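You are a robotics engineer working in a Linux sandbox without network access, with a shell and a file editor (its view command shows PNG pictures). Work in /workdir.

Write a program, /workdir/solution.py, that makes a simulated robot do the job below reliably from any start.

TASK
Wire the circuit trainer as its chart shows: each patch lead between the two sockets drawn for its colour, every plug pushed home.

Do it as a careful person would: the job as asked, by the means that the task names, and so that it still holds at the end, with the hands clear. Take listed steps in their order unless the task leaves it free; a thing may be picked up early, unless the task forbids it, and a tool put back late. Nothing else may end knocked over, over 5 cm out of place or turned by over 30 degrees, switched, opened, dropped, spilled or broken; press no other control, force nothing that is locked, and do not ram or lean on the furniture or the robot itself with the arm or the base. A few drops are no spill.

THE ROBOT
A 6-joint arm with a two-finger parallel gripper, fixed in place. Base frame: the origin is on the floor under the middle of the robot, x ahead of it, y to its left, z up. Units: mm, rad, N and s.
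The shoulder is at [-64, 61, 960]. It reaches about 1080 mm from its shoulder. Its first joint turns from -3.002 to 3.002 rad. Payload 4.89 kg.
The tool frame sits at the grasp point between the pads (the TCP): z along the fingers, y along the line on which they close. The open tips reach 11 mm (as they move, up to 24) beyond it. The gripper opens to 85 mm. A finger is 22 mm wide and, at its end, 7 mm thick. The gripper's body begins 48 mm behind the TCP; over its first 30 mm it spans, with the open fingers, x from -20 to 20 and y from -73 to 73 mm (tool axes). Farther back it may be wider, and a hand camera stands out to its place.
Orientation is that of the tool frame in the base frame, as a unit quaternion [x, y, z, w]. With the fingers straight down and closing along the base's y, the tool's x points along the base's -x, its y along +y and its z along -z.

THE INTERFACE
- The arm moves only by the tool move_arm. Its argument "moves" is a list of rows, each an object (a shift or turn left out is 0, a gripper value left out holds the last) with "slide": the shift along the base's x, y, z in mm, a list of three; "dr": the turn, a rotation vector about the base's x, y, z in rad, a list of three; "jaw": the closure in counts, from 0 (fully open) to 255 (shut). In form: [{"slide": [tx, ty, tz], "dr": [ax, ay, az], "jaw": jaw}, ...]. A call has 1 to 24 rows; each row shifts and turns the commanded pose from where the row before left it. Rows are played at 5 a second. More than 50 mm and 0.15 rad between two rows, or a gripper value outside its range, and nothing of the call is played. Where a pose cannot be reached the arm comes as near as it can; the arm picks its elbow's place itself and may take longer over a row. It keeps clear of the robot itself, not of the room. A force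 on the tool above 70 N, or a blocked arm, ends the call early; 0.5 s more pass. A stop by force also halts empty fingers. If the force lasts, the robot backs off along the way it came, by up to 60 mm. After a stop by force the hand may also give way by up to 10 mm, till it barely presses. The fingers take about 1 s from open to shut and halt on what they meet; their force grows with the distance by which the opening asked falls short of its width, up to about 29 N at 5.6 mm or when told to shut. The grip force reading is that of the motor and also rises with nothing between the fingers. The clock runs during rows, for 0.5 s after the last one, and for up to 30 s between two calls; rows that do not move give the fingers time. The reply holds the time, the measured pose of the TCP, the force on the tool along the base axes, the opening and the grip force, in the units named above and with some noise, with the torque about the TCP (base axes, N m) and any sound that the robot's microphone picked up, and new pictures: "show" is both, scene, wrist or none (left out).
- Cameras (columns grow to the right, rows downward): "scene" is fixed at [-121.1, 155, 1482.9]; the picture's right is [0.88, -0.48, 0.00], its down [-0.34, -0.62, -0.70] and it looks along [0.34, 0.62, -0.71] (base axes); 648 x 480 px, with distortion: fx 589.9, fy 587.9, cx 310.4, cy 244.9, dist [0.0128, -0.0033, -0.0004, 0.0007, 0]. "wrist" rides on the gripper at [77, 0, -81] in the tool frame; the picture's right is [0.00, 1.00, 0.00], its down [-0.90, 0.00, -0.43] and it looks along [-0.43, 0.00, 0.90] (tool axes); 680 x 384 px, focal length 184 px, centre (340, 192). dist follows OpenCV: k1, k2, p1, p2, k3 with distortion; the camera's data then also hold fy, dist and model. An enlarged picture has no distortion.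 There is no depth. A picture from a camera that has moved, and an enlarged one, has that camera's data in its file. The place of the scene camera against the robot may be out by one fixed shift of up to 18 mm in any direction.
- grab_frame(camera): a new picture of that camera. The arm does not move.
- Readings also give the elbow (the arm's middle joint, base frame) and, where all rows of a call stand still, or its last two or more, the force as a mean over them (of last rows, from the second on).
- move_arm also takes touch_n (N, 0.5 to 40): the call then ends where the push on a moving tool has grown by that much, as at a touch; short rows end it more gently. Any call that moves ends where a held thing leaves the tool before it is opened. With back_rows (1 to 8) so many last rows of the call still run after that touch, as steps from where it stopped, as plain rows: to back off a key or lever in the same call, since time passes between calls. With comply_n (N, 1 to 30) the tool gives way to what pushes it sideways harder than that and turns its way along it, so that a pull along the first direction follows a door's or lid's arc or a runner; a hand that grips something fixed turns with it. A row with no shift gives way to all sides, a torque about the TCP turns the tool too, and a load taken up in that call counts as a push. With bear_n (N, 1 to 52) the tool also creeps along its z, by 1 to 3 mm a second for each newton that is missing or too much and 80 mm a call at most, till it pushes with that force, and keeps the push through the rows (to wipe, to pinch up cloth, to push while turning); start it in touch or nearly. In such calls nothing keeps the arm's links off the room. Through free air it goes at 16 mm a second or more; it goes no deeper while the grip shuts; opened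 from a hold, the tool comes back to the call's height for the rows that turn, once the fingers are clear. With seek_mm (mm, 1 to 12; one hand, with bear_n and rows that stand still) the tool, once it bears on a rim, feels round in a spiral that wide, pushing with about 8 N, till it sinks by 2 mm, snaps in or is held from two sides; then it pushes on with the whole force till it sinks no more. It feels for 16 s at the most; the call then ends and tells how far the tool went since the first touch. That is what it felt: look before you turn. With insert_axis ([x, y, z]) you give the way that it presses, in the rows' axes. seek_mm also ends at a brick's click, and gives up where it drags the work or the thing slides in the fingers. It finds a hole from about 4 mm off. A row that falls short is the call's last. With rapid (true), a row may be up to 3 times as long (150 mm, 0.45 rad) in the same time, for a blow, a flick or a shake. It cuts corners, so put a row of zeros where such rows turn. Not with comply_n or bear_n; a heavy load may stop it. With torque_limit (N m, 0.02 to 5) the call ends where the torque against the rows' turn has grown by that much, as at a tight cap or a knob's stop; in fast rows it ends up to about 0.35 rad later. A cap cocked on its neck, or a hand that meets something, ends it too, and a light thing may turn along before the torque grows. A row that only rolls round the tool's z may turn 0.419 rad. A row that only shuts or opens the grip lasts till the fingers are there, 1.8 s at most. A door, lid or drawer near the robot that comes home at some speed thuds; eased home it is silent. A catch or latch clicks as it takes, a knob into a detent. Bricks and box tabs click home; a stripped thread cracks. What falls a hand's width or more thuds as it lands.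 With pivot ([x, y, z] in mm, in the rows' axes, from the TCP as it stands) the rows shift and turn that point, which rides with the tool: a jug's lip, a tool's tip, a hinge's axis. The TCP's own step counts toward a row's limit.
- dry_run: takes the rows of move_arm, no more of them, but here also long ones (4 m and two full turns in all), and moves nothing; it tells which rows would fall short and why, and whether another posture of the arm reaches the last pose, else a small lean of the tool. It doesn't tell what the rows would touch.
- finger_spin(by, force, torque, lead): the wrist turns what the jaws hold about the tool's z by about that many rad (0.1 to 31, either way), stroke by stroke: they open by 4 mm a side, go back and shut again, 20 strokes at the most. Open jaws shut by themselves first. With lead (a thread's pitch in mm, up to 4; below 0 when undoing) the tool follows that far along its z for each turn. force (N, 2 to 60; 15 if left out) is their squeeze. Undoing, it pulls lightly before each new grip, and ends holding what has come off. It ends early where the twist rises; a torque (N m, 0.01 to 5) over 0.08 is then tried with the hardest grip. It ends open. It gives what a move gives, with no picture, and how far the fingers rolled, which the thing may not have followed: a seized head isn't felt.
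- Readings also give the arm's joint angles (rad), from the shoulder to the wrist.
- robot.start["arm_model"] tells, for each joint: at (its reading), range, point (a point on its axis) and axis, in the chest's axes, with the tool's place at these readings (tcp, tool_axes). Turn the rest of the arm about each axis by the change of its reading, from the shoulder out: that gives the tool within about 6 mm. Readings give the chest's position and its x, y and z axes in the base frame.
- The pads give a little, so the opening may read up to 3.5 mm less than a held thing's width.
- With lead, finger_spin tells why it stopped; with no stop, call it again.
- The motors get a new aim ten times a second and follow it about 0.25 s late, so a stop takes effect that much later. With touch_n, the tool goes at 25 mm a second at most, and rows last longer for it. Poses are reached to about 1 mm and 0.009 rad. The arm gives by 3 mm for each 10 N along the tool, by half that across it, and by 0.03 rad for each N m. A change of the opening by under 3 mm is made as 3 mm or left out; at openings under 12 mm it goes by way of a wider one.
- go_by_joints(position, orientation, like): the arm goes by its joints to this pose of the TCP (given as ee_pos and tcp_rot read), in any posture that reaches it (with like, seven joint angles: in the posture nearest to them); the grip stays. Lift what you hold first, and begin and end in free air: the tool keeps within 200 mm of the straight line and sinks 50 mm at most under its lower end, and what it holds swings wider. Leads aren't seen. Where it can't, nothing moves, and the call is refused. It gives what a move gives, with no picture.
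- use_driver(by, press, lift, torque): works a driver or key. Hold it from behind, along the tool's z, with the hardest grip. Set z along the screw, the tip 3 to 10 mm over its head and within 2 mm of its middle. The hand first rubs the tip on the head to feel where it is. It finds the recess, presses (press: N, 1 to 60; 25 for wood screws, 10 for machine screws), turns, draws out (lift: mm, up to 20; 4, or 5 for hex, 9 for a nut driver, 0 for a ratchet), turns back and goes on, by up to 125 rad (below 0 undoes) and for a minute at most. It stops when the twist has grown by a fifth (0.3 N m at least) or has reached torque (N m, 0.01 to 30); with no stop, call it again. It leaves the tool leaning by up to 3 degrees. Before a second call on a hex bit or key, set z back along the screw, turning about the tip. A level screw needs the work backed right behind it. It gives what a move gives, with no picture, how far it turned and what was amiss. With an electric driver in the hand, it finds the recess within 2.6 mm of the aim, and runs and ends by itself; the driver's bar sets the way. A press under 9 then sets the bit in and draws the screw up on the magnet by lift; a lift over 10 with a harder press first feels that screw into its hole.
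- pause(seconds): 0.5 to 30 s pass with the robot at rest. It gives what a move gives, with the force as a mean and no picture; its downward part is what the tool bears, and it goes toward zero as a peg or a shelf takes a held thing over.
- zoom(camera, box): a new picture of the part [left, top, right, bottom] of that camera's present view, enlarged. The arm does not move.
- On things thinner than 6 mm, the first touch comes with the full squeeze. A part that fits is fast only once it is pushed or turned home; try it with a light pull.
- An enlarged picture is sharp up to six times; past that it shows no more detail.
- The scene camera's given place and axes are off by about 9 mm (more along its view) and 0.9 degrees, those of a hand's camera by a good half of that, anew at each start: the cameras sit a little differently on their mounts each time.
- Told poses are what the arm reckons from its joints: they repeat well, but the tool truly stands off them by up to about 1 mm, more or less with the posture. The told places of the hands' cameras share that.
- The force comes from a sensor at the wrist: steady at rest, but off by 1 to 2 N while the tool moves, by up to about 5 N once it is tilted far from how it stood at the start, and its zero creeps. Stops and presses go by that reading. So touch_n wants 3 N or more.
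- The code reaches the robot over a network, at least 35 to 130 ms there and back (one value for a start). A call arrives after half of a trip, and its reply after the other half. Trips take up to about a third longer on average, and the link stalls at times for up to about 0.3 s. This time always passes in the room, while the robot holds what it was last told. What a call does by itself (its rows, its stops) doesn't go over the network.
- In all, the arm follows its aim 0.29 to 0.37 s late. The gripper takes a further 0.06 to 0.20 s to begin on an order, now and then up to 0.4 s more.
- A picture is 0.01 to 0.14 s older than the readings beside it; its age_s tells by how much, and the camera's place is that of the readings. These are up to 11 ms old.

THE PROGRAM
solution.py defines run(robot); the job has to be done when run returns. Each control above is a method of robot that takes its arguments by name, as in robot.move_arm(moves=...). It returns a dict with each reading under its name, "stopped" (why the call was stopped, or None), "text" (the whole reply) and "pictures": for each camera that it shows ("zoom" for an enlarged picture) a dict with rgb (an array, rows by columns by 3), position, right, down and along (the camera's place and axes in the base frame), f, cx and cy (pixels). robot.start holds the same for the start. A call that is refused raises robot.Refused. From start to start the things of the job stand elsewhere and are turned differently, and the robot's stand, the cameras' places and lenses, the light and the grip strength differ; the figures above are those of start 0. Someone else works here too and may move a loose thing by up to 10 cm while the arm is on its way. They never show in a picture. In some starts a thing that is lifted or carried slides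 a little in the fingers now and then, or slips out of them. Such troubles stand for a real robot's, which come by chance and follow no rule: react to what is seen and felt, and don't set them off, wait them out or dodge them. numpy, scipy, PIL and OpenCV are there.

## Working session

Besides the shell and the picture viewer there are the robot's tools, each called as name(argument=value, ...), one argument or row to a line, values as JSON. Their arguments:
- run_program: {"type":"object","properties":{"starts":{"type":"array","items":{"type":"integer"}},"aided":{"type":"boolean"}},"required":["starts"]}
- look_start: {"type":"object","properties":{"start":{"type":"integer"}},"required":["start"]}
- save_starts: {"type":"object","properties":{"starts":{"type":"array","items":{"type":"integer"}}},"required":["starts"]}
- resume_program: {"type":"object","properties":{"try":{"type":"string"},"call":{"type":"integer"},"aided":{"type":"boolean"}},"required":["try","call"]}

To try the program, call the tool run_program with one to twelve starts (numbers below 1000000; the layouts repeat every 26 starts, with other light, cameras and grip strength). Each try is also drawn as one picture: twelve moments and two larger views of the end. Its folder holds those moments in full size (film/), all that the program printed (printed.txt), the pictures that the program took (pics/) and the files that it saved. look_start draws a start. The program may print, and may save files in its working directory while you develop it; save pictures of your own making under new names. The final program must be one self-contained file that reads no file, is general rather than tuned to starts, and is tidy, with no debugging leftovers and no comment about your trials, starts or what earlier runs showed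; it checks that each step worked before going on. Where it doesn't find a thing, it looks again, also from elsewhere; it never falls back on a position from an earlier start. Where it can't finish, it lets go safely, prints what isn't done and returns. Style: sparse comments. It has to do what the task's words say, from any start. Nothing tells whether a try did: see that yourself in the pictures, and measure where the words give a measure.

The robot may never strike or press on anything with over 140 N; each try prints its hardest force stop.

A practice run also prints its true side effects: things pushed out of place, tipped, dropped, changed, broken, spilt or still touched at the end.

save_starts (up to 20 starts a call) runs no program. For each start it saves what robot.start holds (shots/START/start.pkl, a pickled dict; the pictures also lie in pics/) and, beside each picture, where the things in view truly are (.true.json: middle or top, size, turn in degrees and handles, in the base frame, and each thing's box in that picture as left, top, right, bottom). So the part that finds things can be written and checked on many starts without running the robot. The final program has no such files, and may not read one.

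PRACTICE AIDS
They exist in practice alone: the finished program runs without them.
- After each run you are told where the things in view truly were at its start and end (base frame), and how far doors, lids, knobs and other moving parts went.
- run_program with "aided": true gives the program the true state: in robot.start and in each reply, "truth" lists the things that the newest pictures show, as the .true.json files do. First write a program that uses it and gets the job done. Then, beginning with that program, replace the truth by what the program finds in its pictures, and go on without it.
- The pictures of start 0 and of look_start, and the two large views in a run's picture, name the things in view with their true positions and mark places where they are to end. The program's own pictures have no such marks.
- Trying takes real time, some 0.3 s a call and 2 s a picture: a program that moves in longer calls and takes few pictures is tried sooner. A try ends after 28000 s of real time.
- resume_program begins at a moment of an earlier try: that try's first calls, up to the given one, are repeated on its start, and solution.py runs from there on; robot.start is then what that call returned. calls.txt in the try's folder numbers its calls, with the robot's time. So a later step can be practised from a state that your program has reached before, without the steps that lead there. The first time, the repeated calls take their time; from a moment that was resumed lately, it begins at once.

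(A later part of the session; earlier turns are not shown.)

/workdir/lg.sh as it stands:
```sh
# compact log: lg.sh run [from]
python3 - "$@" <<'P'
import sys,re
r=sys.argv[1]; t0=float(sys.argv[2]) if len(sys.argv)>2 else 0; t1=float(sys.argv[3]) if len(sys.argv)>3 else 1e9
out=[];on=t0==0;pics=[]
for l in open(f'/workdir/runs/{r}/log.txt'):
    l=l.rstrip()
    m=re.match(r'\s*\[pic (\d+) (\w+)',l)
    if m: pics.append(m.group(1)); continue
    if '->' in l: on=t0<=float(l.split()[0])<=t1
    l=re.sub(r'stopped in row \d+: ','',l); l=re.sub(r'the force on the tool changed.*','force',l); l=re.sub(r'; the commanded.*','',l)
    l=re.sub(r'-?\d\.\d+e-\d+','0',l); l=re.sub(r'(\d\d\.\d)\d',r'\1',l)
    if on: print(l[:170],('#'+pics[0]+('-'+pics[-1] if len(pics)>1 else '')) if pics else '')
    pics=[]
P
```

```bash
cd /workdir && cat src/40_arm.py src/50_grips.py src/90_dev.py
```

```text
# ---------------------------------------------------------------- arm

def attitude(heading, tilt=0.0, roll=0.0):
    """Tool axes: fingers down, forward by tilt and to the left by roll, the camera behind them."""
    return turn(Z, heading) @ turn(X, roll) @ FINGERS_DOWN @ turn(Y, -tilt)


class Arm:
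    """Moves and pictures in the bench frame."""

    def __init__(self, robot):
        self.robot = robot
        self.reply = robot.start
        self.frame = BASE
        self.mount = np.zeros(6)
        self.aim = np.array(self.reply["ee_pos"])
        self.angles = self.measured_angles()
        self.told_camera = View(robot.start["pictures"]["wrist"], BASE)
        self.told_camera.position = (self.told_camera.position - self.aim) @ self.axes
        self.told_camera.axes = self.axes.T @ self.told_camera.axes

        model = robot.start["arm_model"]
        waist, shoulder, _, elbow, wrist, _, flange = np.array(model["point"])
        side = np.array(model["axis"][1])
        links = np.array([elbow - shoulder, wrist - elbow, flange - wrist])
        upper, fore, _ = np.linalg.norm(links - np.outer(links @ side, side), axis=1)
        self.waist = waist + self.reply["chest position"]
        self.span = upper + fore
        self.side_offset = (flange - waist) @ side
        self.wrist_link = links[2] @ np.cross(model["axis"][6], side)
        self.tool_length = (model["tcp"] - wrist) @ model["axis"][6]

    @property
    def position(self):
        return self.frame.from_base(self.reply["ee_pos"])

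    @property
    def target(self):
        return self.frame.from_base(self.aim)

    @property
    def axes(self):
        return turn(Z, -self.frame.yaw) @ Rotation.from_quat(self.reply["tcp_rot"]).as_matrix()

    @property
    def width(self):
        return self.reply["width"]

    @property
    def force(self):
        return np.array(self.reply.get("mean force", self.reply["force"])) @ turn(Z, self.frame.yaw)

    def measured_angles(self):
        """Heading in the base frame, counted as the joints are wound, tilt and roll."""
        heading, roll, back = (Rotation.from_quat(self.reply["tcp_rot"])
                               * Rotation.from_matrix(FINGERS_DOWN)).as_euler("ZXY")
        wound = self.reply["joint angles"][0] - self.reply["joint angles"][-1]
        return np.array([wound + wrap(heading - wound), -back, roll])

    def posture(self, position, heading, tilt=0.0, roll=0.0):
        """Spare reach in mm, and the angles of the first and the last joint."""
        tool = attitude(heading + self.frame.yaw, tilt, roll)
        centre = self.frame.to_base(position) - self.tool_length * tool[:, 2] - self.waist
        first = np.arctan2(centre[1], centre[0]) - np.arcsin(min(1, self.side_offset / np.hypot(*centre[:2])))
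        side = ahead(first + np.pi / 2)
        link = np.cross(tool[:, 2], side)
        link /= np.linalg.norm(link)
        spare = self.span - np.linalg.norm(centre - self.side_offset * side - self.wrist_link * link)
        return spare, first, np.arctan2(link @ tool[:, 1], -link @ tool[:, 0])

    def wound(self, position, angles):
        """A heading, with the whole turns that the last joint's range makes of it."""
        _, first, last = self.posture(position, *angles)
        heading = first - last - self.frame.yaw
        return heading + wrap(angles[0] - heading)

    def reaches(self, position, angles):
        spare, first, last = self.posture(position, *angles)
        return 8 < spare < 0.7 * self.span and abs(first) < 2.9 and abs(last) < 3.0

    def go(self, *waypoints, angles=None, opening=None, step=40.0, rest=0, pressing=False, **options):
        """Move through waypoints, turning on the way to the last; True if a touch that was felt for stopped it."""
        points = [self.aim] + [self.frame.to_base(p) for p in waypoints or [self.target]]
        total = np.zeros(3)
        if angles is not None:
            heading = self.wound(self.frame.from_base(points[-1]), angles) + self.frame.yaw
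            total = np.array([heading, *angles[1:]]) - self.angles
        rows, axes = [], attitude(*self.angles)
        for k, (start, end) in enumerate(zip(points, points[1:]), 2):
            change = total * (k == len(points))
            count = int(max(np.linalg.norm(end - start) / step, np.linalg.norm(change) / 0.125)) + 1
            for share in np.arange(1, count + 1) / count:
                new = attitude(*(self.angles + share * change))
                rows.append({"slide": ((end - start) / count).tolist(),
                             "dr": Rotation.from_matrix(new @ axes.T).as_rotvec().tolist()})
                axes = new
        if opening is not None:
            rows[0]["jaw"] = int(np.clip(255 * (85.3 - opening) / 85.3, 0, 255))
        rows += [{"slide": [0, 0, 0]}] * rest
        for k in range(0, len(rows), 24):
            self.reply = self.robot.move_arm(moves=rows[k:k + 24], **options)
            if self.reply["stopped"]:
                break
        self.aim, self.angles = points[-1], self.angles + total
        stopped = bool(self.reply["stopped"])
        if stopped or (rest and not pressing):
            if stopped or np.linalg.norm(self.aim - self.reply["ee_pos"]) > 1.0:
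                self.aim = np.array(self.reply["ee_pos"])
            if np.abs(self.measured_angles() - self.angles).max() > 0.015:
                self.angles = self.measured_angles()
        if stopped and not options:
            raise Trouble(self.reply["stopped"])
        return stopped

    def look(self, points=None):
        """A hand camera picture, enlarged to just take in the given points."""
        if points is None:
            return View(self.robot.grab_frame(camera="wrist")["pictures"]["wrist"], self.frame, self.mount)
        camera = self.told_camera
        shift = camera.axes @ self.mount[:3]
        pixels = camera.project((np.asarray(points) - self.position) @ self.axes - shift)
        size = np.array(camera.rgb.shape[1::-1])
        low, high = np.clip(pixels.min(0), 0, size), np.clip(pixels.max(0), 0, size)
        box = size * np.clip(((high - low) / size).max(), 1 / 6, 1)
        corner = np.clip((low + high - box) / 2, 0, size - box)
        reply = self.robot.zoom(camera="wrist", box=[int(v) for v in (*corner, *(corner + box))])
        return View(reply["pictures"]["zoom"], self.frame, self.mount)


# ---------------------------------------------------------------- grips

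TRAINER_EDGES = np.concatenate([
    lattice((0,), np.arange(-TRAINER_SIDE, TRAINER_SIDE + 1, 5), (3, 20, 40, 60, TRAINER_TOP)),
    lattice((28,), np.arange(-TRAINER_SIDE, TRAINER_SIDE + 1, 5), (108,)),
    lattice(range(0, 95, 5), (-TRAINER_SIDE, TRAINER_SIDE), (3, 20, 40, 60, TRAINER_TOP))])
PLUG_CORNERS = lattice((-24, -13, -4, 4), (-HALF, HALF), (-HALF, HALF))
LEANS = sorted((abs(tilt - 0.15) + 3 * abs(roll) + 3 * abs(skew), tilt, roll, skew) for tilt, roll, skew in product(
    (-0.15, 0.0, 0.15, 0.3, 0.45, 0.6), (0, -0.08, 0.08, -0.15, 0.15), (0, -0.1, 0.1, -0.2, 0.2)))
APPROACH = 90.0


@dataclass
class Hold:
    """Where a plug's body sits in the tool frame, and the tool's tilt that makes it level."""
    offset: np.ndarray
    tilt: float

    @classmethod
    def usual(cls, tilt, back=0.0):
        tips = np.array([9.5 - 11 * np.cos(tilt) - back, 0, 11 * abs(np.sin(tilt)) - 4.5])
        return cls(TIPS * Z - tips @ attitude(0, tilt), tilt)

    @property
    def axes(self):
        return attitude(0, self.tilt).T

    @property
    def fit_to_push(self):
        corner = (np.array([-11, 0, TIPS]) - self.offset) @ self.axes
        return -0.02 < self.tilt < 0.8 and -6 < corner[0] < BODY - 1 and 8 < self.offset[2] < TIPS + 5

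    def hand(self, centre, heading=0.0, roll=0.0):
        return centre - attitude(heading, self.tilt, roll) @ self.offset, (heading, self.tilt, roll)


@dataclass
class Grip:
    """A pose of the hand to shut at, with the opening to get there."""
    position: np.ndarray
    angles: tuple
    opening: float
    cost: float = 0.0
    spot: np.ndarray = None  # the point of the lead that is taken
    tail: float = 0.0  # how far along the cable from the plug's middle that is
    swing: float = 0.0  # of the hand against the lead

    @property
    def axes(self):
        return attitude(*self.angles)

    def away(self, distance):
        return self.position - distance * self.axes[:, 2]

    def keep_above(self, floor):
        corners = self.position + lattice((-11, 11), (-self.opening / 2 - 7, self.opening / 2 + 7), (TIPS,)) @ self.axes.T
        self.position = self.position + max(floor - corners[:, 2].min(), 0) * Z
        return self

    def clears(self, seated, margin=3.0):
        """Whether the hand gets there along its own axis without touching the trainer or a seated plug."""
        points = np.concatenate([TRAINER_EDGES] + [HOMES[socket] + PLUG_CORNERS for socket in seated])
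        x, y, z = ((points - self.position) @ self.axes).T
        up = TIPS - z + margin
        thick = np.interp(up, (14, 15, 36, 40, 97, 103), (11, 14, 14, 20, 20, 58))
        wide = np.interp(up, (5, 15, 36, 45, 88), np.append(self.opening / 2 + np.array([8, 13, 16, 33]), 68))
        gripper = (up > 0) & (np.abs(x) < thick + margin) & (np.abs(y) < wide + margin)
        camera = (up > 90) & (x > 0) & (x < 108) & (np.abs(y) < 24)
        return not (gripper | camera).any()

    def blockage(self, leads, colour):
        """How much of the leads lies in the way of the fingers, from 0 to 1."""
        half, own = self.opening / 2, COLOURS.index(colour)
        across = np.r_[0, 3, (half + 4) / 2 + 2, half + np.array([0.5, 2.5, 4.5, 6.5, 9, 11.5])]
        columns = lattice(np.linspace(-11, 11, 9), np.r_[across, -across], (TIPS,))
        ups = np.arange(0, 66, 2.2)
        shares = leads.shares(self.position + (columns[:, None] - ups[:, None] * Z) @ self.axes.T)[0]
        wide = np.abs(columns[:, 1:2])
        shares[wide[:, 0] < half, :, own] = 0
        in_way = (shares.sum(2) * (ups >= 2 * (wide - half - 7))).max(1)
        return in_way.mean()


import pickle, re
np.set_printoptions(precision=2, suppress=True, linewidth=200)
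_LOG = open("log.txt", "w")
_KEEP = []
def log(*a):
    t = " ".join(str(x) for x in a)
    t = re.sub(r"np\.float\d+\(([^)]*)\)", r"\1", t).replace("array", "")
    t = re.sub(r"(\.\d\d)\d+", r"\1", t)
    t = re.sub(r"\s\s+", " ", t)
    _LOG.write(t + "\n"); _LOG.flush()
    if "TROUBLE" in t: print(t[:60])
_TRUTH = [None]
class _Spy:
    def __init__(self, robot): self._r = robot
    def __getattr__(self, name):
        a = getattr(self._r, name)
        if name not in ("zoom", "grab_frame", "move_arm"): return a
        def call(**k):
            r = a(**k)
            if name != "move_arm": _TRUTH[0] = r.get("truth")
            elif r["stopped"] and "as was asked" not in r["stopped"]: log("  STOP", r["stopped"])
            return r
        return call
_look = Arm.look
def look(self, points=None):
    import sys
    v = _look(self, points)
    f = sys._getframe(1)
    if f.f_code.co_name.startswith("<"): f = f.f_back
    loc = {k: (vars(x) if hasattr(x, "__dataclass_fields__") else x) for k, x in f.f_locals.items() if k in ("hold", "expected", "colour", "socket", "plug", "grip")}
    me = f.f_locals.get("self"); loc["seated"] = set(getattr(me, "seated", ()))
    pic = dict(v.picture); pic["rgb"] = cv2.imencode(".png", v.rgb[..., ::-1])[1]
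    _KEEP.append(dict(who=f.f_code.co_name, pic=pic, frame=(self.frame.origin, self.frame.yaw), mount=self.mount, position=self.position, axes=self.axes, t=self.reply["time_s"], truth=_TRUTH[0], **loc))
    _LOG.write(f"   [pic {len(_KEEP) - 1} {f.f_code.co_name}]\n")
    return v
Arm.look = look
_run = run
def run(robot):
    try:
        _run(_Spy(robot))
    finally:
        pickle.dump(_KEEP, open("keep.pkl", "wb"))
```

```bash
cd /workdir && cat src/60_job.py
```

```text
# ---------------------------------------------------------------- the job

CARRY_Z = 130.0
HOIST_Z = 395.0
DROP, DROOP = 350.0, 70.0  # a hoisted lead hangs this far below and behind the hand
HOME_GAP, LOOSE_GAP = 1.25, 7.0  # a plug is home within the first, and stays in within the second
SURVEY_POINTS = ((-110, 0, 290), (-110, 150, 290), (-100, -90, 240), (-50, 40, 300))


def under_loop(point, sockets):
    """Whether a point on the table lies under the loop of a lead between two sockets."""
    ys = SOCKETS[sockets, 1]
    return ((point[1] - ys.mean()) / (np.ptp(ys) / 2 + 15)) ** 4 + (point[0] / 172) ** 4 < 1


class Job:
    """Each lead is lifted clear of the others and wired on top of them, so that none is threaded through another."""

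    def __init__(self, robot):
        self.robot = robot
        self.arm = Arm(robot)
        self.wiring = {}
        self.seated = set()
        self.overview = None
        self.loose = {}
        self.setbacks = []

    def colour_of(self, socket):
        return next(colour for colour, sockets in self.wiring.items() if socket in sockets)

    def free_sockets(self, colour):
        return [socket for socket in self.wiring[colour] if socket not in self.seated]

    def covered(self, point):
        return any(under_loop(point, self.wiring[colour]) for colour in COLOURS if not self.free_sockets(colour))

    def setbacks_near(self, point, radius):
        return sum(np.linalg.norm((point - other)[:2]) < radius for other in self.setbacks)

    # Looking

    def find_bench(self):
        arm = self.arm
        score, arm.frame = find_trainer(View(self.robot.start["pictures"]["scene"]))
        sightings = []
        for position, angles in (((-150, 0, 260), (0, 0.6, 0)), ((-100, 130, 150), (-0.6, 0.6, 0)),
                                 ((-60, 130, 100), (0, 0.5, 0)), ((-100, -90, 150), (0.5, 0.7, 0)),
                                 ((-60, -110, 100), (0, 0.5, -0.3)), ((-100, 0, 130), (0, 0.7, 0.4))):
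            arm.go(position, angles=angles, opening=85, rest=1)
            view = arm.look()
            seen = find_sockets(view)
            if len(seen) >= 4:
                sightings.append((view.picture, seen))
                arm.frame, arm.mount, miss = calibrate(sightings, arm.frame, arm.mount)
        log("bench", score, arm.frame.origin, arm.frame.yaw, arm.mount, miss, [len(s) for _, s in sightings])

    def study_chart(self):
        """Read the chart until two readings agree."""
        readings = []
        for position in ((-70, 0, 460), (-60, 40, 430), (-100, -40, 460), (-130, 0, 400), (-40, 0, 400)):
            self.arm.go(position, angles=(0, 0.85, 0), rest=1)
            wiring = read_chart(self.arm.look([[x, y, z] for x, z in ((110, 100), (230, 450)) for y in (-300, 300)]))
            log("chart", wiring is not None)
            if wiring and wiring in readings:
                self.wiring = wiring
                return
            readings.append(wiring)
        raise Trouble("the chart could not be read")

    def survey(self, position):
        """Find the loose plugs, and check the sockets that do not look as expected."""
        arm = self.arm
        arm.go(position, angles=(0, 0, 0), opening=24, rest=1)
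        views = [arm.look(lattice((-300, 60), (-30 * side, 460 * side), (0,))) for side in (1, -1)]
        shares = [view.sample(lead_maps(view.rgb)[..., k].copy(), HOMES[:, None] + lattice(range(-16, 1, 4), (0,), (3,))).mean(1)
                  for view, k in product(views, range(len(COLOURS)))]
        shares = np.reshape(shares, (len(views), len(COLOURS), -1)).max(0)
        for socket in range(len(SOCKETS)):
            if (shares[COLOURS.index(self.colour_of(socket)), socket] > 0.5) != (socket in self.seated):
                log("  doubt!", socket, shares[COLOURS.index(self.colour_of(socket)), socket])
                self.check_socket(socket)
        self.overview = Leads(views, self.seated)
        found = self.overview.plugs([colour for colour in COLOURS if self.free_sockets(colour)])
        self.loose = {colour: plugs[:len(self.free_sockets(colour))] for colour, plugs in found.items() if plugs}

    def inspect(self, plug):
        """The leads around a plug, seen from three sides."""
        arm = self.arm
        for middle in np.linspace((min(plug.centre[0], -50), plug.centre[1], 160), (-100, 0, 160), 11):
            stations = [(middle + (-50, 110, 0), (0, 0.3, 0)), (middle + (-50, -110, 0), (0, 0.3, 0)),
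                        (middle + (55, 0, 0), (0, 0, 0))]
            if all(arm.reaches(*station) for station in stations):
                break
        field = plug.centre + lattice((-165 if self.covered(plug.centre) else -115, 45), (-60, 60), (0,)) @ plug.axes.T
        views = []
        for position, angles in stations:
            arm.go(position, angles=angles, rest=1)
            views.append(arm.look(field))
        return Leads(views, self.seated)

    def gap(self, socket):
        """How far the right plug stands out of a socket, or None if it is not in it."""
        view = self.arm.look(HOMES[socket] + [[-45, 0, 0], [25, 0, 0]])
        return CloseUp(view, self.colour_of(socket), HOMES[socket], np.eye(3)).gap()

    # Planning

    def order_costs(self):
        """For each lead taken next, how much of the later ones would have to lie under finished loops."""
        untouched = [colour for colour in self.loose if len(self.free_sockets(colour)) == 2]
        under = {(first, later): {k for k, plug in enumerate(self.loose[later])
                                  if self.covered(plug.centre) or under_loop(plug.centre, self.wiring[first])}
                 for first, later in permutations(untouched, 2)}
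        costs = {}
        for order in permutations(untouched) if untouched else ():
            cost = sum(len(set().union(*(under[first, later] for first in order[:k]))) ** 2
                       for k, later in enumerate(order))
            cost += sum(self.covered(plug.centre) for plug in self.loose[order[0]]) ** 2
            costs[order[0]] = min(cost / 2, costs.get(order[0], np.inf))
        return costs

    def choose(self):
        """The plug to take next: that of a lead that is begun, or else one that lies free and on top."""
        order_costs, options = self.order_costs(), []
        for colour, plugs in self.loose.items():
            buried = any(self.overview.lying_over(plug) & set(self.loose) for plug in plugs)
            for plug in plugs:
                grip = Grip(*Hold.usual(0.0).hand(plug.centre, plug.heading), 20)
                cost = order_costs.get(colour, -6) + 2.5 * buried + 0.6 * self.covered(plug.centre)
                cost += 3 * grip.blockage(self.overview, colour) + 2 * (1 - plug.score)
                options.append((cost + self.setbacks_near(plug.centre, 25) + (not grip.clears(self.seated)), plug))
            log("   ", colour, order_costs.get(colour), buried, [round(o[0], 1) for o in options[-len(plugs):]])
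        if not options:
            raise Trouble("no loose plug is in sight")
        return min(options, key=lambda option: option[0])[1]

    def clutter(self, colour, places):
        """How much of the other leads lies about a plug at each x, y and heading."""
        ground = lattice(range(-30, 26, 3), range(-20, 21, 3), (3,))
        shares, seen = self.overview.shares(np.array([(x, y, 0) + ground @ turn(Z, h).T for x, y, h in places]))
        return (np.delete(shares, COLOURS.index(colour), 2).sum(2) + ~seen).mean(1)

    def plan_landing(self, colour, anchor, heading, hand_angles, side=0):
        """Cost and hand position for setting down the far end of a lead whose near end goes to the anchor."""
        places = []
        for length, angle in product((170, 200, 230, 260), np.r_[np.arange(0.35, 1.4, 0.1), -np.arange(0.35, 1.4, 0.1)]):
            spot = anchor - length * ahead(heading - angle)
            if -262 < spot[0] < -130 and not self.covered(spot + 25 * X):
                cost = abs(length - 215) / 150 + 0.3 * abs(abs(angle) - 0.7) + 0.7 * (side * angle < 0)
                places.append((*spot[:2], wrap(heading + np.sign(angle) * (2.05 - 0.3 * abs(angle))), cost))
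        best = (np.inf, None)
        for (x, y, lie, cost), clutter in zip(places, self.clutter(colour, [p[:3] for p in places]) if places else ()):
            over = (x, y, HOIST_Z) + DROOP * ahead(heading)
            pick = Hold.usual(0.3).hand(np.array([x, y, HALF]), lie)
            cost += 15 * clutter + (abs(self.arm.wound(*pick) - self.arm.wound(pick[0], (0, 0, 0))) > np.pi)
            if cost < best[0] and self.arm.reaches(over, hand_angles) and self.arm.posture(pick[0], *pick[1])[0] > 30:
                best = (cost, over)
        return best

    def socket_landing(self, socket, tilt):
        colour = self.colour_of(socket)
        side = np.sign(SOCKETS[self.wiring[colour], 1].mean() - SOCKETS[socket, 1])
        return self.plan_landing(colour, SOCKETS[socket] - 50 * X, 0, (0, tilt, 0), side)

    def socket_roll(self, hold, socket):
        """The least roll at which the arm reaches a socket, or None."""
        for roll in (0, -0.1, 0.1, -0.2, 0.2, -0.3, 0.3):
            position, angles = hold.hand(HOMES[socket], 0, roll)
            if all(self.arm.reaches(position + shift, angles) for shift in (8 * X, 50 * Z)):
                return roll
        return None

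    def possible(self, grip):
        return grip.clears(self.seated) and all(self.arm.reaches(grip.away(d), grip.angles) for d in (0, APPROACH))

    def body_grips(self, plug, socket):
        tilts = set()
        for cost, tilt, roll, skew in LEANS:
            angles = (plug.heading + skew, tilt, roll)
            axes = attitude(*angles)
            hold = Hold.usual(tilt + plug.pitch)
            if tilt in tilts or not self.possible(Grip(plug.centre - axes @ hold.offset, angles, 18)):
                continue
            tilts.add(tilt)
            cost += 1.5 * (not hold.fit_to_push or self.socket_roll(hold, socket) is None) + 0.3 * (hold.tilt < 0.1)
            for back, side, opening, floor in product((0, 5, 10), (0, -2, 2), (23, 18), (1, 4)):
                if abs(side) < opening / 2 - 7:
                    position = plug.centre - axes @ (Hold.usual(hold.tilt, back).offset + side * Y)
                    extra = 0.04 * back + 0.05 * abs(side) + 0.03 * (23 - opening) + 0.05 * floor
                    yield Grip(position, angles, opening, cost + extra, plug.centre).keep_above(floor)

    def cable_grips(self, path):
        for k, (point, heading) in list(enumerate(path))[2::2]:
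            for tilt, swing in product((0, 0.3), (0, np.pi)):
                angles = (heading + swing, tilt, 0)
                position = point - (TIPS - 6) * attitude(*angles)[:, 2]
                yield Grip(position, angles, 15, 2.0 + 0.04 * k + tilt + 0.1 * swing, point,
                           BODY + BOOT + 6 * (k + 1), swing).keep_above(0.5)

    def plan_grip(self, leads, plug, socket):
        best = None
        for grip in sorted([*self.body_grips(plug, socket), *self.cable_grips(leads.cable(plug))], key=lambda g: g.cost):
            if best and grip.cost > best.cost:
                break
            if self.possible(grip):
                grip.block = grip.blockage(leads, plug.colour)
                grip.cost += 15 * grip.block + self.setbacks_near(grip.spot, 12) + 4 * self.covered(grip.spot)
                if best is None or grip.cost < best.cost:
                    best = grip
        if best is None:
            raise Trouble("no way to take the plug")
        return best

    # Handling leads

    def take(self, grip, colour):
        arm = self.arm
        arm.go(grip.away(APPROACH), angles=grip.angles, opening=grip.opening, rest=1)
        view = arm.look(grip.spot + lattice((-40, 40), (-40, 40), (0,)))
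        near = grip.spot + lattice(range(-6, 7, 2), (-1.5, 0, 1.5), (0,)) @ turn(Z, grip.angles[0]).T
        own = view.sample(lead_maps(view.rgb)[..., COLOURS.index(colour)].copy(), near[None]).mean()
        log("  there", own)
        if own < 0.15:
            raise Trouble("the lead has been moved")
        arm.go(grip.away(45))
        arm.go(grip.position, touch_n=6, step=10)
        if (grip.position - arm.position) @ grip.axes[:, 2] > 3:
            log("  touched at!", arm.position - grip.position, arm.force)
            raise Trouble("the fingers met something")
        arm.go(opening=0, rest=1, pressing=True)
        if not grip.tail and arm.width > 2 * HALF + 0.4:
            log("  again!", arm.width)
            arm.go(opening=arm.width + 5)
            arm.go(opening=0, rest=1, pressing=True)
        log("  gripped", arm.width, arm.reply["grasp_force"], arm.force, arm.position - grip.position)
        if arm.width < (1 if grip.tail else 7):
            raise Trouble("the fingers shut on nothing")

    def carry(self, *waypoints, **options):
        """Move with a lead in the hand; False if it catches."""
        width = self.arm.width
        stopped = self.arm.go(*waypoints, touch_n=6, step=20, **options)
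        if self.arm.width < 0.4 * width:
            raise Trouble("the lead slipped out")
        if stopped:
            log("  caught!", self.arm.position, self.arm.force, self.arm.reply["stopped"])
        return not stopped

    def lift(self, plug, grip):
        """Raise a lead from the table, drawing it out first if its plug lies under a loop."""
        point = grip.away(50)
        waypoints = [point]
        if grip.tail and self.covered(plug.centre):
            point = point - grip.tail * ahead(grip.angles[0] - grip.swing)
            point[0] = max(point[0], TABLE_LOW[0] + 30)
            waypoints.append(point)
        if not self.carry(*waypoints, (np.clip(point[0] + 20, -230, -70), point[1], CARRY_Z)):
            raise Trouble("the lead is caught")

    def hoist(self, angles):
        """Raise a lead until it hangs clear of the table."""
        arm = self.arm
        spots = lattice(range(-200, -129, 10), range(-400, 401, 10), (HOIST_Z,))
        for spot in spots[np.argsort(np.linalg.norm(spots - arm.target, axis=1))]:
            if arm.reaches(spot, angles):
                if not self.carry(spot, angles=angles):
                    raise Trouble("the lead is caught")
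                return

    def land(self, over, angles, tail, goal):
        """Stand the hanging plug on the table, and let it lie down while the hand comes over the goal."""
        log("  land from", over)
        if over is not None:
            self.arm.go(over, angles=angles, step=20, rest=8)
            self.arm.go((*over[:2], DROP + 5 - tail), step=15)
        self.arm.go((*goal[:2], CARRY_Z), angles=angles, step=15)

    def lay_down(self, plug, grip, hanging):
        """Put a lead down again so that its plug lies free."""
        arm, colour = self.arm, plug.colour
        places = lattice(range(-250, -109, 14), plug.centre[1] + np.arange(-150, 151, 15), np.linspace(-1.5, 1.5, 9))
        costs = 20 * self.clutter(colour, places) + np.linalg.norm(places[:, :2] - plug.centre[:2], axis=1) / 200
        costs += [3 * self.covered(place + 20 * X) + self.setbacks_near(place, 30) for place in places]
        costs += 0.3 * np.abs(np.abs(places[:, 2]) - 1 if hanging else wrap(places[:, 2] - plug.heading))
        anchors = [HOMES[socket] for socket in self.wiring[colour] if socket in self.seated]
        for x, y, heading in places[np.argsort(costs)]:
            angles = (heading + grip.swing, grip.angles[1] + plug.pitch * (not grip.tail), 0)
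            spot = (x, y, HALF) - grip.tail * ahead(heading)
            goal = Grip(spot + attitude(*angles) @ grip.axes.T @ (grip.position - grip.spot), angles, 23).keep_above(3)
            behind = (x, y, 0) - max(grip.tail, 70) * ahead(heading)
            if (self.possible(goal) and behind[0] > TABLE_LOW[0]
                    and all(np.linalg.norm(behind - anchor) < 310 - max(grip.tail, 70) for anchor in anchors)):
                log("  lay down at", x, y, heading)
                if hanging:
                    self.land(self.plan_landing(colour, behind, heading, angles)[1], angles, grip.tail, goal.position)
                if self.carry((*goal.position[:2], CARRY_Z), angles=angles):
                    self.carry(goal.position)
                break
        self.let_go()

    def let_go(self):
        """Lower what is held, open, and lift the hand clear."""
        arm = self.arm
        if 1 < arm.width < 17 and arm.reply["grasp_force"] > 10 and arm.position[2] > 45 and arm.position[0] < -60:
            arm.go((*arm.target[:2], 35), touch_n=5, step=20)
        arm.go(opening=max(arm.width, 20) + 3)
        arm.go(arm.target - max(CARRY_Z - arm.target[2], 0) * arm.axes[:, 2])

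    # Plugging in

    def line_up(self, colour, hold, socket):
        """Bring the pin before its socket and see how the plug sits in the hand; None if that will not do."""
        arm, expected = self.arm, hold
        for stations in [[(70, 55)]] + 3 * [[(28, 12), (12, 0)]]:
            roll = self.socket_roll(hold, socket)
            if roll is None or not hold.fit_to_push:
                log("  unfit!", hold.offset, hold.tilt, roll)
                return None
            closeups = []
            for gap, above in stations:
                position, angles = hold.hand(HOMES[socket] + (-PIN - gap, 0, above), 0, roll)
                if arm.target[2] > position[2] + 25 and not self.carry((*position[:2], arm.target[2]), angles=angles):
                    return None
                if not self.carry(position, angles=angles, rest=1):
                    return None
                view = arm.look(arm.position + (hold.offset + np.outer((-34, 44), hold.axes[:, 0])) @ arm.axes.T)
                closeups.append(CloseUp(view, colour, arm.position + arm.axes @ expected.offset, arm.axes @ expected.axes))
            shift, pitch, match = held_pose(closeups)
            log("  in hand", shift, np.degrees(pitch), match)
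            if match < 0.8:
                return None
            before, hold = hold, Hold(expected.offset + expected.axes @ shift, expected.tilt + pitch)
            if len(stations) > 1 and np.linalg.norm(hold.offset - before.offset) < 4 and abs(hold.tilt - before.tilt) < 0.07:
                return hold if self.socket_roll(hold, socket) is not None else None
        return None

    def press(self, home):
        """Push the held plug home, and ease off."""
        arm = self.arm
        rest = arm.force
        arm.go(home + 8 * X, step=4, rest=2, pressing=True)
        log("  pushed", arm.position - home, arm.force - rest)
        arm.go((arm.position[0] + 1, *home[1:]), rest=1, pressing=True)

    def push_in(self, hold, socket):
        """True if the pin went into the socket far enough to stay."""
        arm = self.arm
        home, angles = hold.hand(HOMES[socket], 0, self.socket_roll(hold, socket))
        arm.go(home - (PIN + 9) * X, angles=angles, rest=1)
        arm.go(home - (PIN + 3) * X, step=3, rest=1, touch_n=9)
        rest = arm.force
        home[1:] += (arm.target - arm.position)[1:]
        if arm.go(home - (PIN + 2) * X, home - 8 * X, touch_n=10, step=4) and arm.position[0] < home[0] - 11:
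            log("  missed!", arm.position - home, arm.force - rest)
            arm.go(bear_n=10, seek_mm=4, insert_axis=ahead(arm.frame.yaw).tolist(), rest=4)
            log("  sought", arm.position - home, arm.force - rest, arm.reply["stopped"])
            home[1:] = arm.position[1:]
        log("  entered", arm.position - home, arm.force - rest)
        if arm.position[0] > home[0] - 12:
            self.press(home)
            gap = self.gap(socket)
            log("  held gap", gap)
            if gap is not None and gap < LOOSE_GAP:
                return True
        arm.go(home - (PIN + 14) * X, step=8, rest=1)
        return False

    def release(self):
        self.arm.go(opening=20)
        self.arm.go(self.arm.target - 50 * self.arm.axes[:, 2], rest=1)

    def seat(self, colour, hold, socket):
        """Plug in what is held; False if it is still in the hand."""
        for _ in range(3):
            hold = self.line_up(colour, hold, socket)
            if hold is None:
                return False
            if self.push_in(hold, socket):
                self.release()
                gap = self.gap(socket)
                log("  seated", gap, "!" * int(gap is None or gap > HOME_GAP))
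                if gap is not None and gap < HOME_GAP:
                    self.seated.add(socket)
                else:
                    self.check_socket(socket)
                return True
        return False

    def check_socket(self, socket):
        """Look closely at a socket, and press its plug home if it stands out; True if it is home."""
        arm = self.arm
        holds = [(Hold.usual(tilt), self.socket_roll(Hold.usual(tilt), socket)) for tilt in (0.15, 0.3, 0.45, 0.6)]
        holds = sorted((option for option in holds if option[1] is not None), key=lambda option: abs(option[1]))
        gap = None
        for hold, roll in (3 * holds)[:4]:
            home = Grip(*hold.hand(HOMES[socket], 0, roll), 20)
            arm.go(home.away(50), angles=home.angles, opening=home.opening, rest=1)
            gap = self.gap(socket)
            log("  check", socket, gap)
            if gap is not None and gap < HOME_GAP:
                break
            if gap is not None and gap < PIN - 3:
                arm.go(home.position - gap * X, touch_n=6, step=10)
                if abs(arm.position[2] - home.position[2]) < 3:
                    arm.go(opening=0, rest=1, pressing=True)
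                    self.press(home.position)
                self.release()
        if gap is not None and gap < LOOSE_GAP:
            self.seated.add(socket)
        else:
            self.seated.discard(socket)
        return gap is not None and gap < HOME_GAP

    def wire_one(self):
        arm = self.arm
        rough = self.choose()
        colour, free = rough.colour, self.free_sockets(rough.colour)
        socket = min(free, key=lambda s: self.socket_landing(s, 0.3)[0])
        log(arm.reply["time_s"], rough.colour, "->", socket, rough.centre, rough.heading, rough.score)
        self.setbacks.append(rough.centre)
        leads = self.inspect(rough)
        plug = leads.locate(rough)
        if plug is None or plug.score < 0.4:
            raise Trouble("the plug is not where it was")
        grip = self.plan_grip(leads, plug, socket)
        log("  plug", plug.centre, plug.heading, plug.pitch, plug.score, "grip", grip.position - plug.centre, np.array(grip.angles), grip.opening, grip.cost, grip.block, "cable!" * (grip.tail > 0))
        self.setbacks[-1] = grip.spot
        self.take(grip, colour)
        hold = Hold((plug.centre - arm.position) @ arm.axes * (1, 0, 1), grip.angles[1] + plug.pitch)
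        square = not grip.tail and arm.width < 2 * HALF + 0.8
        self.lift(plug, grip)
        hanging = len(free) == 2
        if hanging:
            self.hoist((grip.swing, max(grip.angles[1], 0), 0))
        if square and hold.fit_to_push and self.socket_roll(hold, socket) is not None:
            if hanging:
                self.land(self.socket_landing(socket, hold.tilt)[1], (0, hold.tilt, 0), 0, SOCKETS[socket] - 100 * X)
                hanging = False
            if self.seat(colour, hold, socket):
                self.setbacks.pop()
                return
            self.carry((min(arm.target[0], -70), arm.target[1], CARRY_Z))
        log("  laying down!")
        self.lay_down(plug, grip, hanging)

    def wire_all(self):
        """Go on until every plug is seen to be home, or until nothing helps any more."""
        most, idle = 0, 0
        while idle < 12:
            try:
                self.survey(SURVEY_POINTS[idle // 2 % len(SURVEY_POINTS)])
                if len(self.seated) < len(SOCKETS):
                    self.wire_one()
                elif all([self.check_socket(socket) for socket in range(len(SOCKETS))]):
                    return True
            except (Trouble, self.robot.Refused) as trouble:
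                log("  TROUBLE", trouble)
                self.let_go()
            idle = 0 if len(self.seated) > most else idle + 1
            most = max(most, len(self.seated))
        return False

    def run(self):
        self.find_bench()
        self.study_chart()
        done = self.wire_all()
        self.arm.go((-110, 0, 250), angles=(0, 0, 0), rest=1)
        self.arm.look(lattice((-250, 20), (-280, 280), (0,)))
        print("seated", len(self.seated), done)


def run(robot):
    Job(robot).run()
```

```bash
cd /workdir && sh lg.sh 014_start5
```

```text
bench 0.98 [560.3 510.5 740.5] 1.56 [ 1.71 -0.2 -0.73 -0. -0.01 0. ] 0.07 [14, 14, 13, 14, 10, 14] #0-5
chart True #6
chart True #7
 red 5.0 False [7.1, 6.2] #8-9
 orange 2.5 False [2.9, 2.8] 
 yellow 4.0 False [4.0, 4.4] 
 green 4.0 False [6.2, 5.0] 
 blue 5.0 False [7.9, 6.5] 
 purple 4.5 False [5.7, 5.5] 
 black 2.5 False [3.6, 3.4] 
23.9 orange -> 8 [-64. 60. 5.5] 0.08 0.95 
 plug [-64. 59. 5.5] 0.02 0.0 0.86 grip [-4.91 -2.12 20.8] [0.02 0.15 0. ] 23 1.33 0.01 #10-12
 there 0.99 #13
 gripped 10.8 30.5 [-0.47 0.01 0.93] [-0.19 -0.79 2.88] 
 land from [-126.3 82.3 395. ] 
 in hand [ 0.57 -0.15 0.04] -0.57 1.47 #14
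 in hand [ 0.72 -0.37 0.36] -0.85 1.27 #15-16
 entered [-10.1 -0.16 0.37] [-4.3 0.29 1.8 ] 
 pushed [ 0.88 -0.34 0.77] [-15.6 0.66 2.64] 
 held gap -0.75 #17
 seated -1.0 #18
 red 4.5 False [6.6, 5.6] #19-20
 orange None False [-5.8] 
 yellow 4.0 True [6.5, 6.6] 
 green 4.0 False [6.2, 5.0] 
 blue 5.0 False [6.5, 7.9] 
 purple 2.5 True [5.9, 6.3] 
 black 2.5 False [3.4, 3.7] 
90.7 orange -> 5 [-182. 64. 5.5] 1.48 0.91 
 plug [-182. 64.2 5.5 ] 1.44 0.0 0.86 grip [-0.62 -4.92 20.8] [1.45 0.15 0. ] 23 1.10 0.00 #21-23
 there 0.99 #24
 gripped 11.2 30.7 [ 0.05 -0.32 0.64] [-1.29 -0.23 0.18] 
 in hand [ 1.69 -0.07 0.48] 0.85 1.43 #25
 in hand [ 1.18 -0.15 1.03] 1.14 1.31 #26-27
 entered [-8.12 0.49 0.52] [-2.1 0.2 1.2] 
 pushed [0.28 0.61 0.92] [-22.3 3.14 3.49] 
 held gap -0.5 #28
 seated -0.25 #29
 red 4.5 False [5.6, 6.6] #30-31
 yellow 6.0 False [6.6, 7.2] 
 green 4.5 False [6.6, 5.5] 
 blue 5.0 False [6.6, 7.9] 
 purple 2.5 False [3.5, 3.7] 
 black 2.5 False [3.6, 3.4] 
141.6 black -> 1 [-80. 226. 5.5] 0.26 0.91 
 plug [-80. 227. 5.5] 0.22 0.0 0.75 grip [-4.84 -1.1 20.8] [0.22 0.15 0. ] 23 1.18 0.00 #32-34
 there 0.99 #35
 gripped 10.8 30.7 [ 0.11 -0.14 0.49] [-0.24 -1.03 0.08] 
 land from [-126.3 57.6 395. ] 
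 in hand [ 0.88 -0.15 0.37] -0.28 1.42 #36
 in hand [ 0.75 -0.15 0.23] -0.28 1.32 #37-38
 entered [-9.48 0.3 -0.71] [-6.1 -2.71 0. ] 
 pushed [ 0.52 0.01 -0.41] [-18.6 3.26 4.24] 
 held gap -0.25 #39
 seated -0.0 #40
 red 2.5 False [4.6, 3.7] #41-42
 yellow 6.0 False [6.6, 7.1] 
 green 4.5 True [8.2, 9.9] 
 blue 5.0 False [7.9, 6.5] 
 purple 2.5 False [3.5, 3.7] 
 black None False [-5.7] 
209.8 black -> 3 [-180. 78. 5.5] -1.39 0.87 
 plug [-180. 77.7 5.5 ] -1.37 0.0 0.76 grip [-0.98 4.86 20.8] [-1.37 0.15 0. ] 23 1.07 0.00 #43-45
 there 0.98 #46
 gripped 10.8 31.3 [-0.51 0.02 0.55] [-0.06 0.49 0.38] 
 in hand [1.6 0.15 0.57] -0.28 1.38 #47
 in hand [ 1.32 -0.07 0.28] -0.28 1.27 #48-49
 entered [-8.88 0.54 0.13] [-1.8 1.4 -0.6] 
 pushed [0.52 0.56 0.13] [-23.2 0.38 5.08] 
 held gap -0.5 #50
 seated -0.25 #51
 red 2.5 False [4.6, 3.6] #52-53
 yellow 6.5 False [7.1, 7.6] 
 green 5.0 False [6.0, 8.4] 
 blue 5.0 False [6.6, 7.9] 
 purple 2.5 False [3.4, 3.8] 
260.7 purple -> 7 [ -60. -130. 5.5] 0 0.99 
 plug [ -61. -129.7 5.5 ] 0.03 0.0 0.88 grip [-4.96 -0.18 20.8] [0.04 0.15 0. ] 23 1.11 0.00 #54-56
 there 1.0 #57
 gripped 10.8 31.4 [-0.57 -0.23 0.26] [-0.23 -0.27 0.28] 
 land from [-126.3 120.3 395. ] 
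 in hand [-0.28 -0.22 0.43] -0.57 1.36 #58
 in hand [-0.04 -0.07 0.14] -0.57 1.17 #59-60
 entered [-9.53 0.18 0.01] [-4.5 0.39 -0.1 ] 
 pushed [ 0.97 -0.2 0.31] [-17.0 2.19 1.77] 
 held gap -0.5 #61
 seated -0.25 #62
 red 2.5 False [3.6, 4.5] #63-64
 yellow 4.5 True [8.5, 8.2] 
 green 4.5 False [5.4, 7.8] 
 blue 3.0 False [4.6, 5.9] 
 purple None False [-5.6] 
328.6 purple -> 2 [-182. 108. 5.5] 1.48 0.98 
 plug [-181.5 108.2 5.5 ] 1.43 0.0 0.88 grip [-0.68 -4.92 20.8] [1.43 0.15 0. ] 23 1.09 0.00 #65-67
 there 1.0 #68
 gripped 10.8 30.8 [-0.01 -0.09 0.09] [-0.2 0.27 -0.22] 
 in hand [ 1.56 -0.6 1.06] -0.28 1.31 #69
 in hand [ 1.71 -0.45 0.68] -0.57 1.14 #70-71
 entered [-9.64 -0.91 0.02] [-5. -0.31 1.9 ] 
 pushed [ 0.46 -0.89 0.02] [-17.5 0.48 3.31] 
 held gap -0.5 #72
 seated -0.25 #73
 red 2.5 False [4.4, 3.7] #74-75
 yellow 4.5 False [5.7, 6.6] 
 green 4.5 False [5.5, 7.9] 
 blue 3.0 False [4.6, 5.9] 
379.9 red -> 0 [-132. -182. 5.5] 0.17 0.97 
 plug [-131.7 -181. 5.5 ] 0.18 0.0 0.83 grip [-4.88 -0.92 20.8] [0.19 0.15 0. ] 23 1.08 0.00 #76-78
 there 0.99 #79
 gripped 10.8 30.4 [-0.78 0.05 -0.04] [-0.58 -0.4 0.08] 
 land from [-148.2 69.2 395. ] 
 in hand [ 0.05 -0.3 0.05] -0.57 1.42 #80
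 in hand [-0.45 -0.15 0.79] -0.28 1.34 #81-82
 entered [-9.9 0.1 -0.06] [-5.3 1.59 0.9 ] 
 pushed [ 0.21 -0.39 -0.16] [-18.3 0.52 4.98] 
 held gap -0.0 #83
 seated -0.0 #84
 red None False [-5.8] #85-86
 yellow 2.5 False [3.7, 4.6] 
 green 2.5 True [8.3, 8.1] 
 blue 2.5 False [4.2, 5.4] 
449.0 red -> 4 [-208. 112. 5.5] -1.83 0.98 
 plug [-207.5 111.7 6.5 ] -1.78 0.01 0.86 grip [ 1.05 4.86 21.0] [-1.78 0.15 0. ] 23 1.13 0.00 #87-89
 there 0.99 #90
 again! 11.5 
 gripped 11.5 30.6 [-1. -0.09 0.78] [-1.15 0.55 0.53] 
 in hand [ 1.41 -0.22 0.21] -1.14 1.27 #91
 in hand [ 0.95 -0.3 0.45] -0.85 1.22 #92-93
 entered [-9.5 0.09 1.24] [-6.8 2.19 3.8 ] 
 pushed [0.6 0.21 1.34] [-17.9 1.63 1.66] 
 held gap -0.0 #94
 seated -0.25 #95
 yellow 2.5 False [3.7, 4.6] #96-97
 green 2.5 False [3.5, 5.9] 
 blue 2.5 False [4.0, 5.5] 
503.6 green -> 13 [-150. 260. 5.5] 0.17 0.99 
 plug [-150. 259.2 5.5 ] 0.13 0.0 0.79 grip [-8.03 -1.11 21.6] [0.14 0.3 0. ] 23 1.20 0.00 #98-100
 there 1.0 #101
 gripped 10.8 30.9 [-0.46 0.07 -0.33] [-0.91 0.2 0.27] 
 land from [-126.3 -89.6 395. ] 
 in hand [-0.21 -0.15 0.56] -0.28 1.20 #102
 in hand [ 0.28 -0.22 0.38] -0.28 1.31 #103-104
 entered [-9.66 -0.77 -0.2 ] [-3.9 -0.31 0.5 ] 
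 pushed [ 1.04 -0.75 -0.3 ] [-11.2 3.19 0.57] 
 held gap -0.75 #105
 seated -0.75 #106
 yellow 2.0 False [3.3, 4.1] #107-108
 green None False [-5.4] 
 blue 2.0 True [6.2, 8.4] 
574.8 green -> 10 [-178. -110. 5.5] 0.78 0.98 
 plug [-176.7 -109. 6.25] 0.77 0.01 0.86 grip [-3.56 -3.47 21.0] [0.77 0.15 0. ] 23 1.09 0.00 #109-111
 there 1.0 #112
 again! 11.9 
 gripped 11.5 30.7 [-0.54 0.02 0.71] [-0.01 -0.72 0.68] 
 in hand [ 0.7 -0.38 0.73] -0.85 1.32 #113
 in hand [ 1.09 -0.22 0.42] -1.14 1.25 #114-115
 entered [-9.72 -0.56 0.33] [-4.4 -0.11 -0.8 ] 
 pushed [ 0.88 -0.74 0.53] [-13.3 2.97 2.58] 
 held gap -1.0 #116
 seated -0.5 #117
 yellow 2.0 False [3.2, 4.0] #118-119
 blue 2.0 False [3.5, 4.9] 
625.5 yellow -> 9 [-80. 28. 5.5] 0.17 0.94 
 plug [-81.2 27.2 5.5 ] 0.16 0.0 0.80 grip [-98.2 -11.2 19. ] [0.06 0. 0. ] 15 2.94 0.03 cable! #120-122
 there 0.75 #123
 gripped 1.4 31.2 [-0.28 -0.33 -0.03] [ 0.27 -0.39 0.55] 
 TROUBLE the lead slipped out 
 yellow 2.0 False [3.3, 3.1] #124-125
 blue 2.0 False [3.6, 4.9] 
657.1 yellow -> 9 [-140. -14. 5.5] 0 0.85 
 plug [-139.7 -14.5 5.5 ] -0.06 0.0 0.76 grip [-39.8 3.09 19. ] [-0.16 0. 0. ] 15 2.38 0.02 cable! #126-128
 there 0.96 #129
 gripped 2.5 30.4 [-0.17 -0.68 0.27] [-0.18 -0.18 -0.55] 
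 laying down! 
 lay down at -166.0 -59.5 -1.12 
 land from [-142.0 169.2 395. ] 
 yellow 0.0 False [0.2, 0.1] #130-131
 blue 0.5 False [2.3, 3.3] 
715.2 yellow -> 9 [-166. -64. 5.5] -1.13 0.95 
 plug [-167.2 -60.2 8.5 ] -1.23 0.22 0.80 grip [-0.54 1.56 22.2] [-1.23 0. 0. ] 18 1.82 0.03 #132-134
 there 0.99 #135
 gripped 11.2 30.6 [-0.18 -0.2 0.31] [ 0.68 -0.18 -0.03] 
 land from [-126.3 -222.3 395. ] 
 in hand [0.94 0.22 1.1 ] 2.00 1.22 #136
 in hand [ 1.18 -0.15 0.81] 1.43 1.37 #137-138
 entered [-9.09 0. 0.14] [-5.1 -0.81 1.2 ] 
 pushed [ 0.81 -0.08 0.34] [-16.0 5.16 3.33] 
 held gap -1.0 #139
 seated -0.5 #140
 yellow None False [-4.2] #141-142
 blue 0.0 False [1.6, 2.9] 
783.9 yellow -> 12 [-166. -204. 5.5] -1.30 0.95 
 plug [-166.2 -201.2 5.5 ] -1.30 0.0 0.81 grip [-10.3 38.6 19. ] [-1.31 0. 0. ] 15 2.13 0.00 cable! #143-145
 there 0.66 #146
 gripped 2.5 30.7 [-0.26 -0.3 0.36] [-1.04 -0.18 0.65] 
 laying down! 
 lay down at -194.0 -201.2 -1.12 
 yellow None False [-6.0] #147-148
 blue 0.0 False [1.5, 2.9] 
823.7 yellow -> 12 [-198. -206. 5.5] -1.48 0.99 
 plug [-197. -204. 5.75] -1.45 0.0 0.84 grip [-2.54 4.71 20.8] [-1.46 0.15 0. ] 23 1.23 0.00 #149-151
 there 0.91 #152
 gripped 11.2 30.8 [-0.78 -0.03 0.57] [-0.04 -0.04 0.53] 
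 in hand [ 0.8 -0.07 0.28] -0.57 1.39 #153
 in hand [ 1.2 -0.22 0.51] -1.14 1.25 #154-155
 entered [-9.46 0.55 1.02] [-5.1 1.79 2.4 ] 
 pushed [1.14 0.36 1.22] [-13.1 2.23 1.3 ] 
 held gap -0.75 #156
 seated -0.5 #157
 blue 0.0 False [1.5, 2.9] #158-159
876.3 blue -> 6 [-110. -288. 5.5] 0.34 0.99 
 plug [-109.2 -287. 5.5 ] 0.37 0.0 0.84 grip [-4.62 -1.81 20.8] [0.37 0.15 0. ] 23 1.06 0.00 #160-162
 there 0.99 #163
 gripped 11.2 30.9 [-0.17 -0.34 0.28] [ 0.34 0.23 -0.52] 
 land from [-148.2 -140.7 395. ] 
 in hand [-0.1 -0.22 0.44] -0.28 1.40 #164
 in hand [ 0.63 -0.3 0.11] -0.57 1.21 #165-166
 entered [-9.66 -0.1 0.15] [-4.2 1.69 1.8 ] 
 pushed [ 1.14 -0.08 0.55] [-15.4 0.43 1.05] 
 held gap -0.75 #167
 seated -0.5 #168
 blue None False [-5.7] #169-170
943.7 blue -> 11 [-210. -108. 5.5] -1.91 0.99 
 plug [-209.5 -107.5 5.75] -1.91 0.01 0.85 grip [ 1.7 4.68 21.1 ] [-1.92 0.15 0. ] 23 1.17 0.00 #171-173
 there 0.99 #174
 again! 11.5 
 gripped 11.5 30.8 [-0.8 0.01 0.9 ] [ 0.56 -0.12 0.5 ] 
 in hand [ 0.43 -0.37 0.64] -0.85 1.27 #175
 in hand [ 0.47 -0.38 0.86] -1.43 1.23 #176-177
 entered [-10.1 0.14 0.2 ] [-4.5 1.29 1.4 ] 
 pushed [ 0.79 -0.14 0.7 ] [-14.4 3.56 0.94] 
 held gap -0.5 #178
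 seated -0.75 #179
 check 0 -0.0 #180-182
 check 1 -0.0 #183
 check 2 -0.25 #184
 check 3 -0.5 #185
 check 4 -0.25 #186
 check 5 -0.25 #187
 check 6 -0.75 #188
 check 7 -0.5 #189
 check 8 -0.5 #190
 check 9 -0.75 #191
 check 10 -0.5 #192
 check 11 -0.75 #193
 check 12 -0.75 #194
 check 13 -0.75 #195
```

```bash
cd /workdir && ls runs | tr '\n' ' '; echo; ls runs/014_start5 | head -20; ls shots | tr '\n' ' '; echo; cat runs/014_start5/printed.txt | head -30; cat t_find.py; cat lib.py; cat kv.py; nproc; df -h /workdir | tail -1; du -sh runs
```

```text
002_start1 004_start0 005_start0 006_start0 007_start0 007_start23 007_start8 008_start13 008_start15 008_start17 008_start20 008_start21 008_start22 008_start3 008_start9 009_start0 009_start13 010_start0 010_start13 010_start21 011_start0 011_start13 011_start21 012_start1 012_start2 012_start23 012_start4 012_start5 013_start0 014_start1 014_start5 
calls.txt
film
film.png
keep.pkl
log.txt
pics
printed.txt
solution.py
0 1 10 11 12 13 14 15 16 17 18 19 2 20 21 22 23 24 25 3 4 5 6 7 8 9 
 TROUBLE the lead slipped out
seated 14 True
import pickle,time,json
exec(open('src/10_base.py').read()+open('src/20_trainer.py').read())
L=[]
for i in range(26):
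    d=pickle.load(open(f'shots/{i}/start.pkl','rb'))
    t=time.time()
    s,f=find_trainer(View(d['pictures']['scene']))
    t=time.time()-t
    s2,f2=find_trainer(View(d['pictures']['wrist']))
    tr=json.load(open(f'shots/{i}/pics/000_scene.true.json'))['things']
    P=f.from_base([q['centre'] for q in tr if 'plug' in q['name']])
    print(i,round(t,1),round(s,2),f.origin.round(),round(np.degrees(f.yaw)),'| wrist',round(s2,2),None if f2 is None else (f2.origin-f.origin).round(),'robot',f.from_base([0,0,0])[:2].round(),'tcp',f.from_base(d['ee_pos']).round(),'plugs x',P[:,0].min().round(),P[:,0].max().round(),'y',P[:,1].min().round(),P[:,1].max().round())
    v=View(d['pictures']['scene'],f)
    L.append(v.sample(v.rgb,grid(0.,-Y,-X,np.arange(-560,560,3),np.arange(-30,420,3))))
L+=[0*L[0]]*4
cv2.imwrite('view/a.png',np.vstack([np.hstack(L[k:k+5]) for k in range(0,30,5)])[...,::-1])
import pickle,glob,json,re,time,sys
exec(''.join(open(f).read() for f in sorted(glob.glob('/workdir/src/[1-8]*.py'))))
np.set_printoptions(precision=2,suppress=True,linewidth=200)
def log(*a): pass
def keep(r): return pickle.load(open(f'/workdir/runs/{r}/keep.pkl','rb'))
def view_of(k):
    p=dict(k['pic']); p['rgb']=cv2.imdecode(p['rgb'],1)[...,::-1].copy()
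    return View(p,Frame(*k['frame']),k['mount'])
def show(ims,cols):
    ims=list(ims)
    while len(ims)%cols: ims.append(ims[0]*0)
    cv2.imwrite('/workdir/view/a.png',np.vstack([np.hstack(ims[k:k+cols]) for k in range(0,len(ims),cols)])[...,::-1])
import pickle,sys,cv2,numpy as np
# usage: kv.py cols scale run:idx,idx ...
cols=int(sys.argv[1]); sc=float(sys.argv[2]); ims=[]
for a in sys.argv[3:]:
    r,ix=a.split(':'); K=pickle.load(open(f'runs/{r}/keep.pkl','rb'))
    for i in ix.split(','):
        k=K[int(i)]; im=cv2.imdecode(k['pic']['rgb'],1); im=cv2.resize(im,None,fx=sc,fy=sc,interpolation=cv2.INTER_AREA)
        cv2.putText(im,f"{r.split('start')[1]}:{i} {k['who']}",(4,14),0,0.5,(255,255,255),1); ims.append(im)
while len(ims)%cols: ims.append(ims[0]*0)
cv2.imwrite('view/a.png',np.vstack([np.hstack(ims[k:k+cols]) for k in range(0,len(ims),cols)]))
2
/dev/vda        252G  3.5G   78G   5% /
2.0G	runs
```

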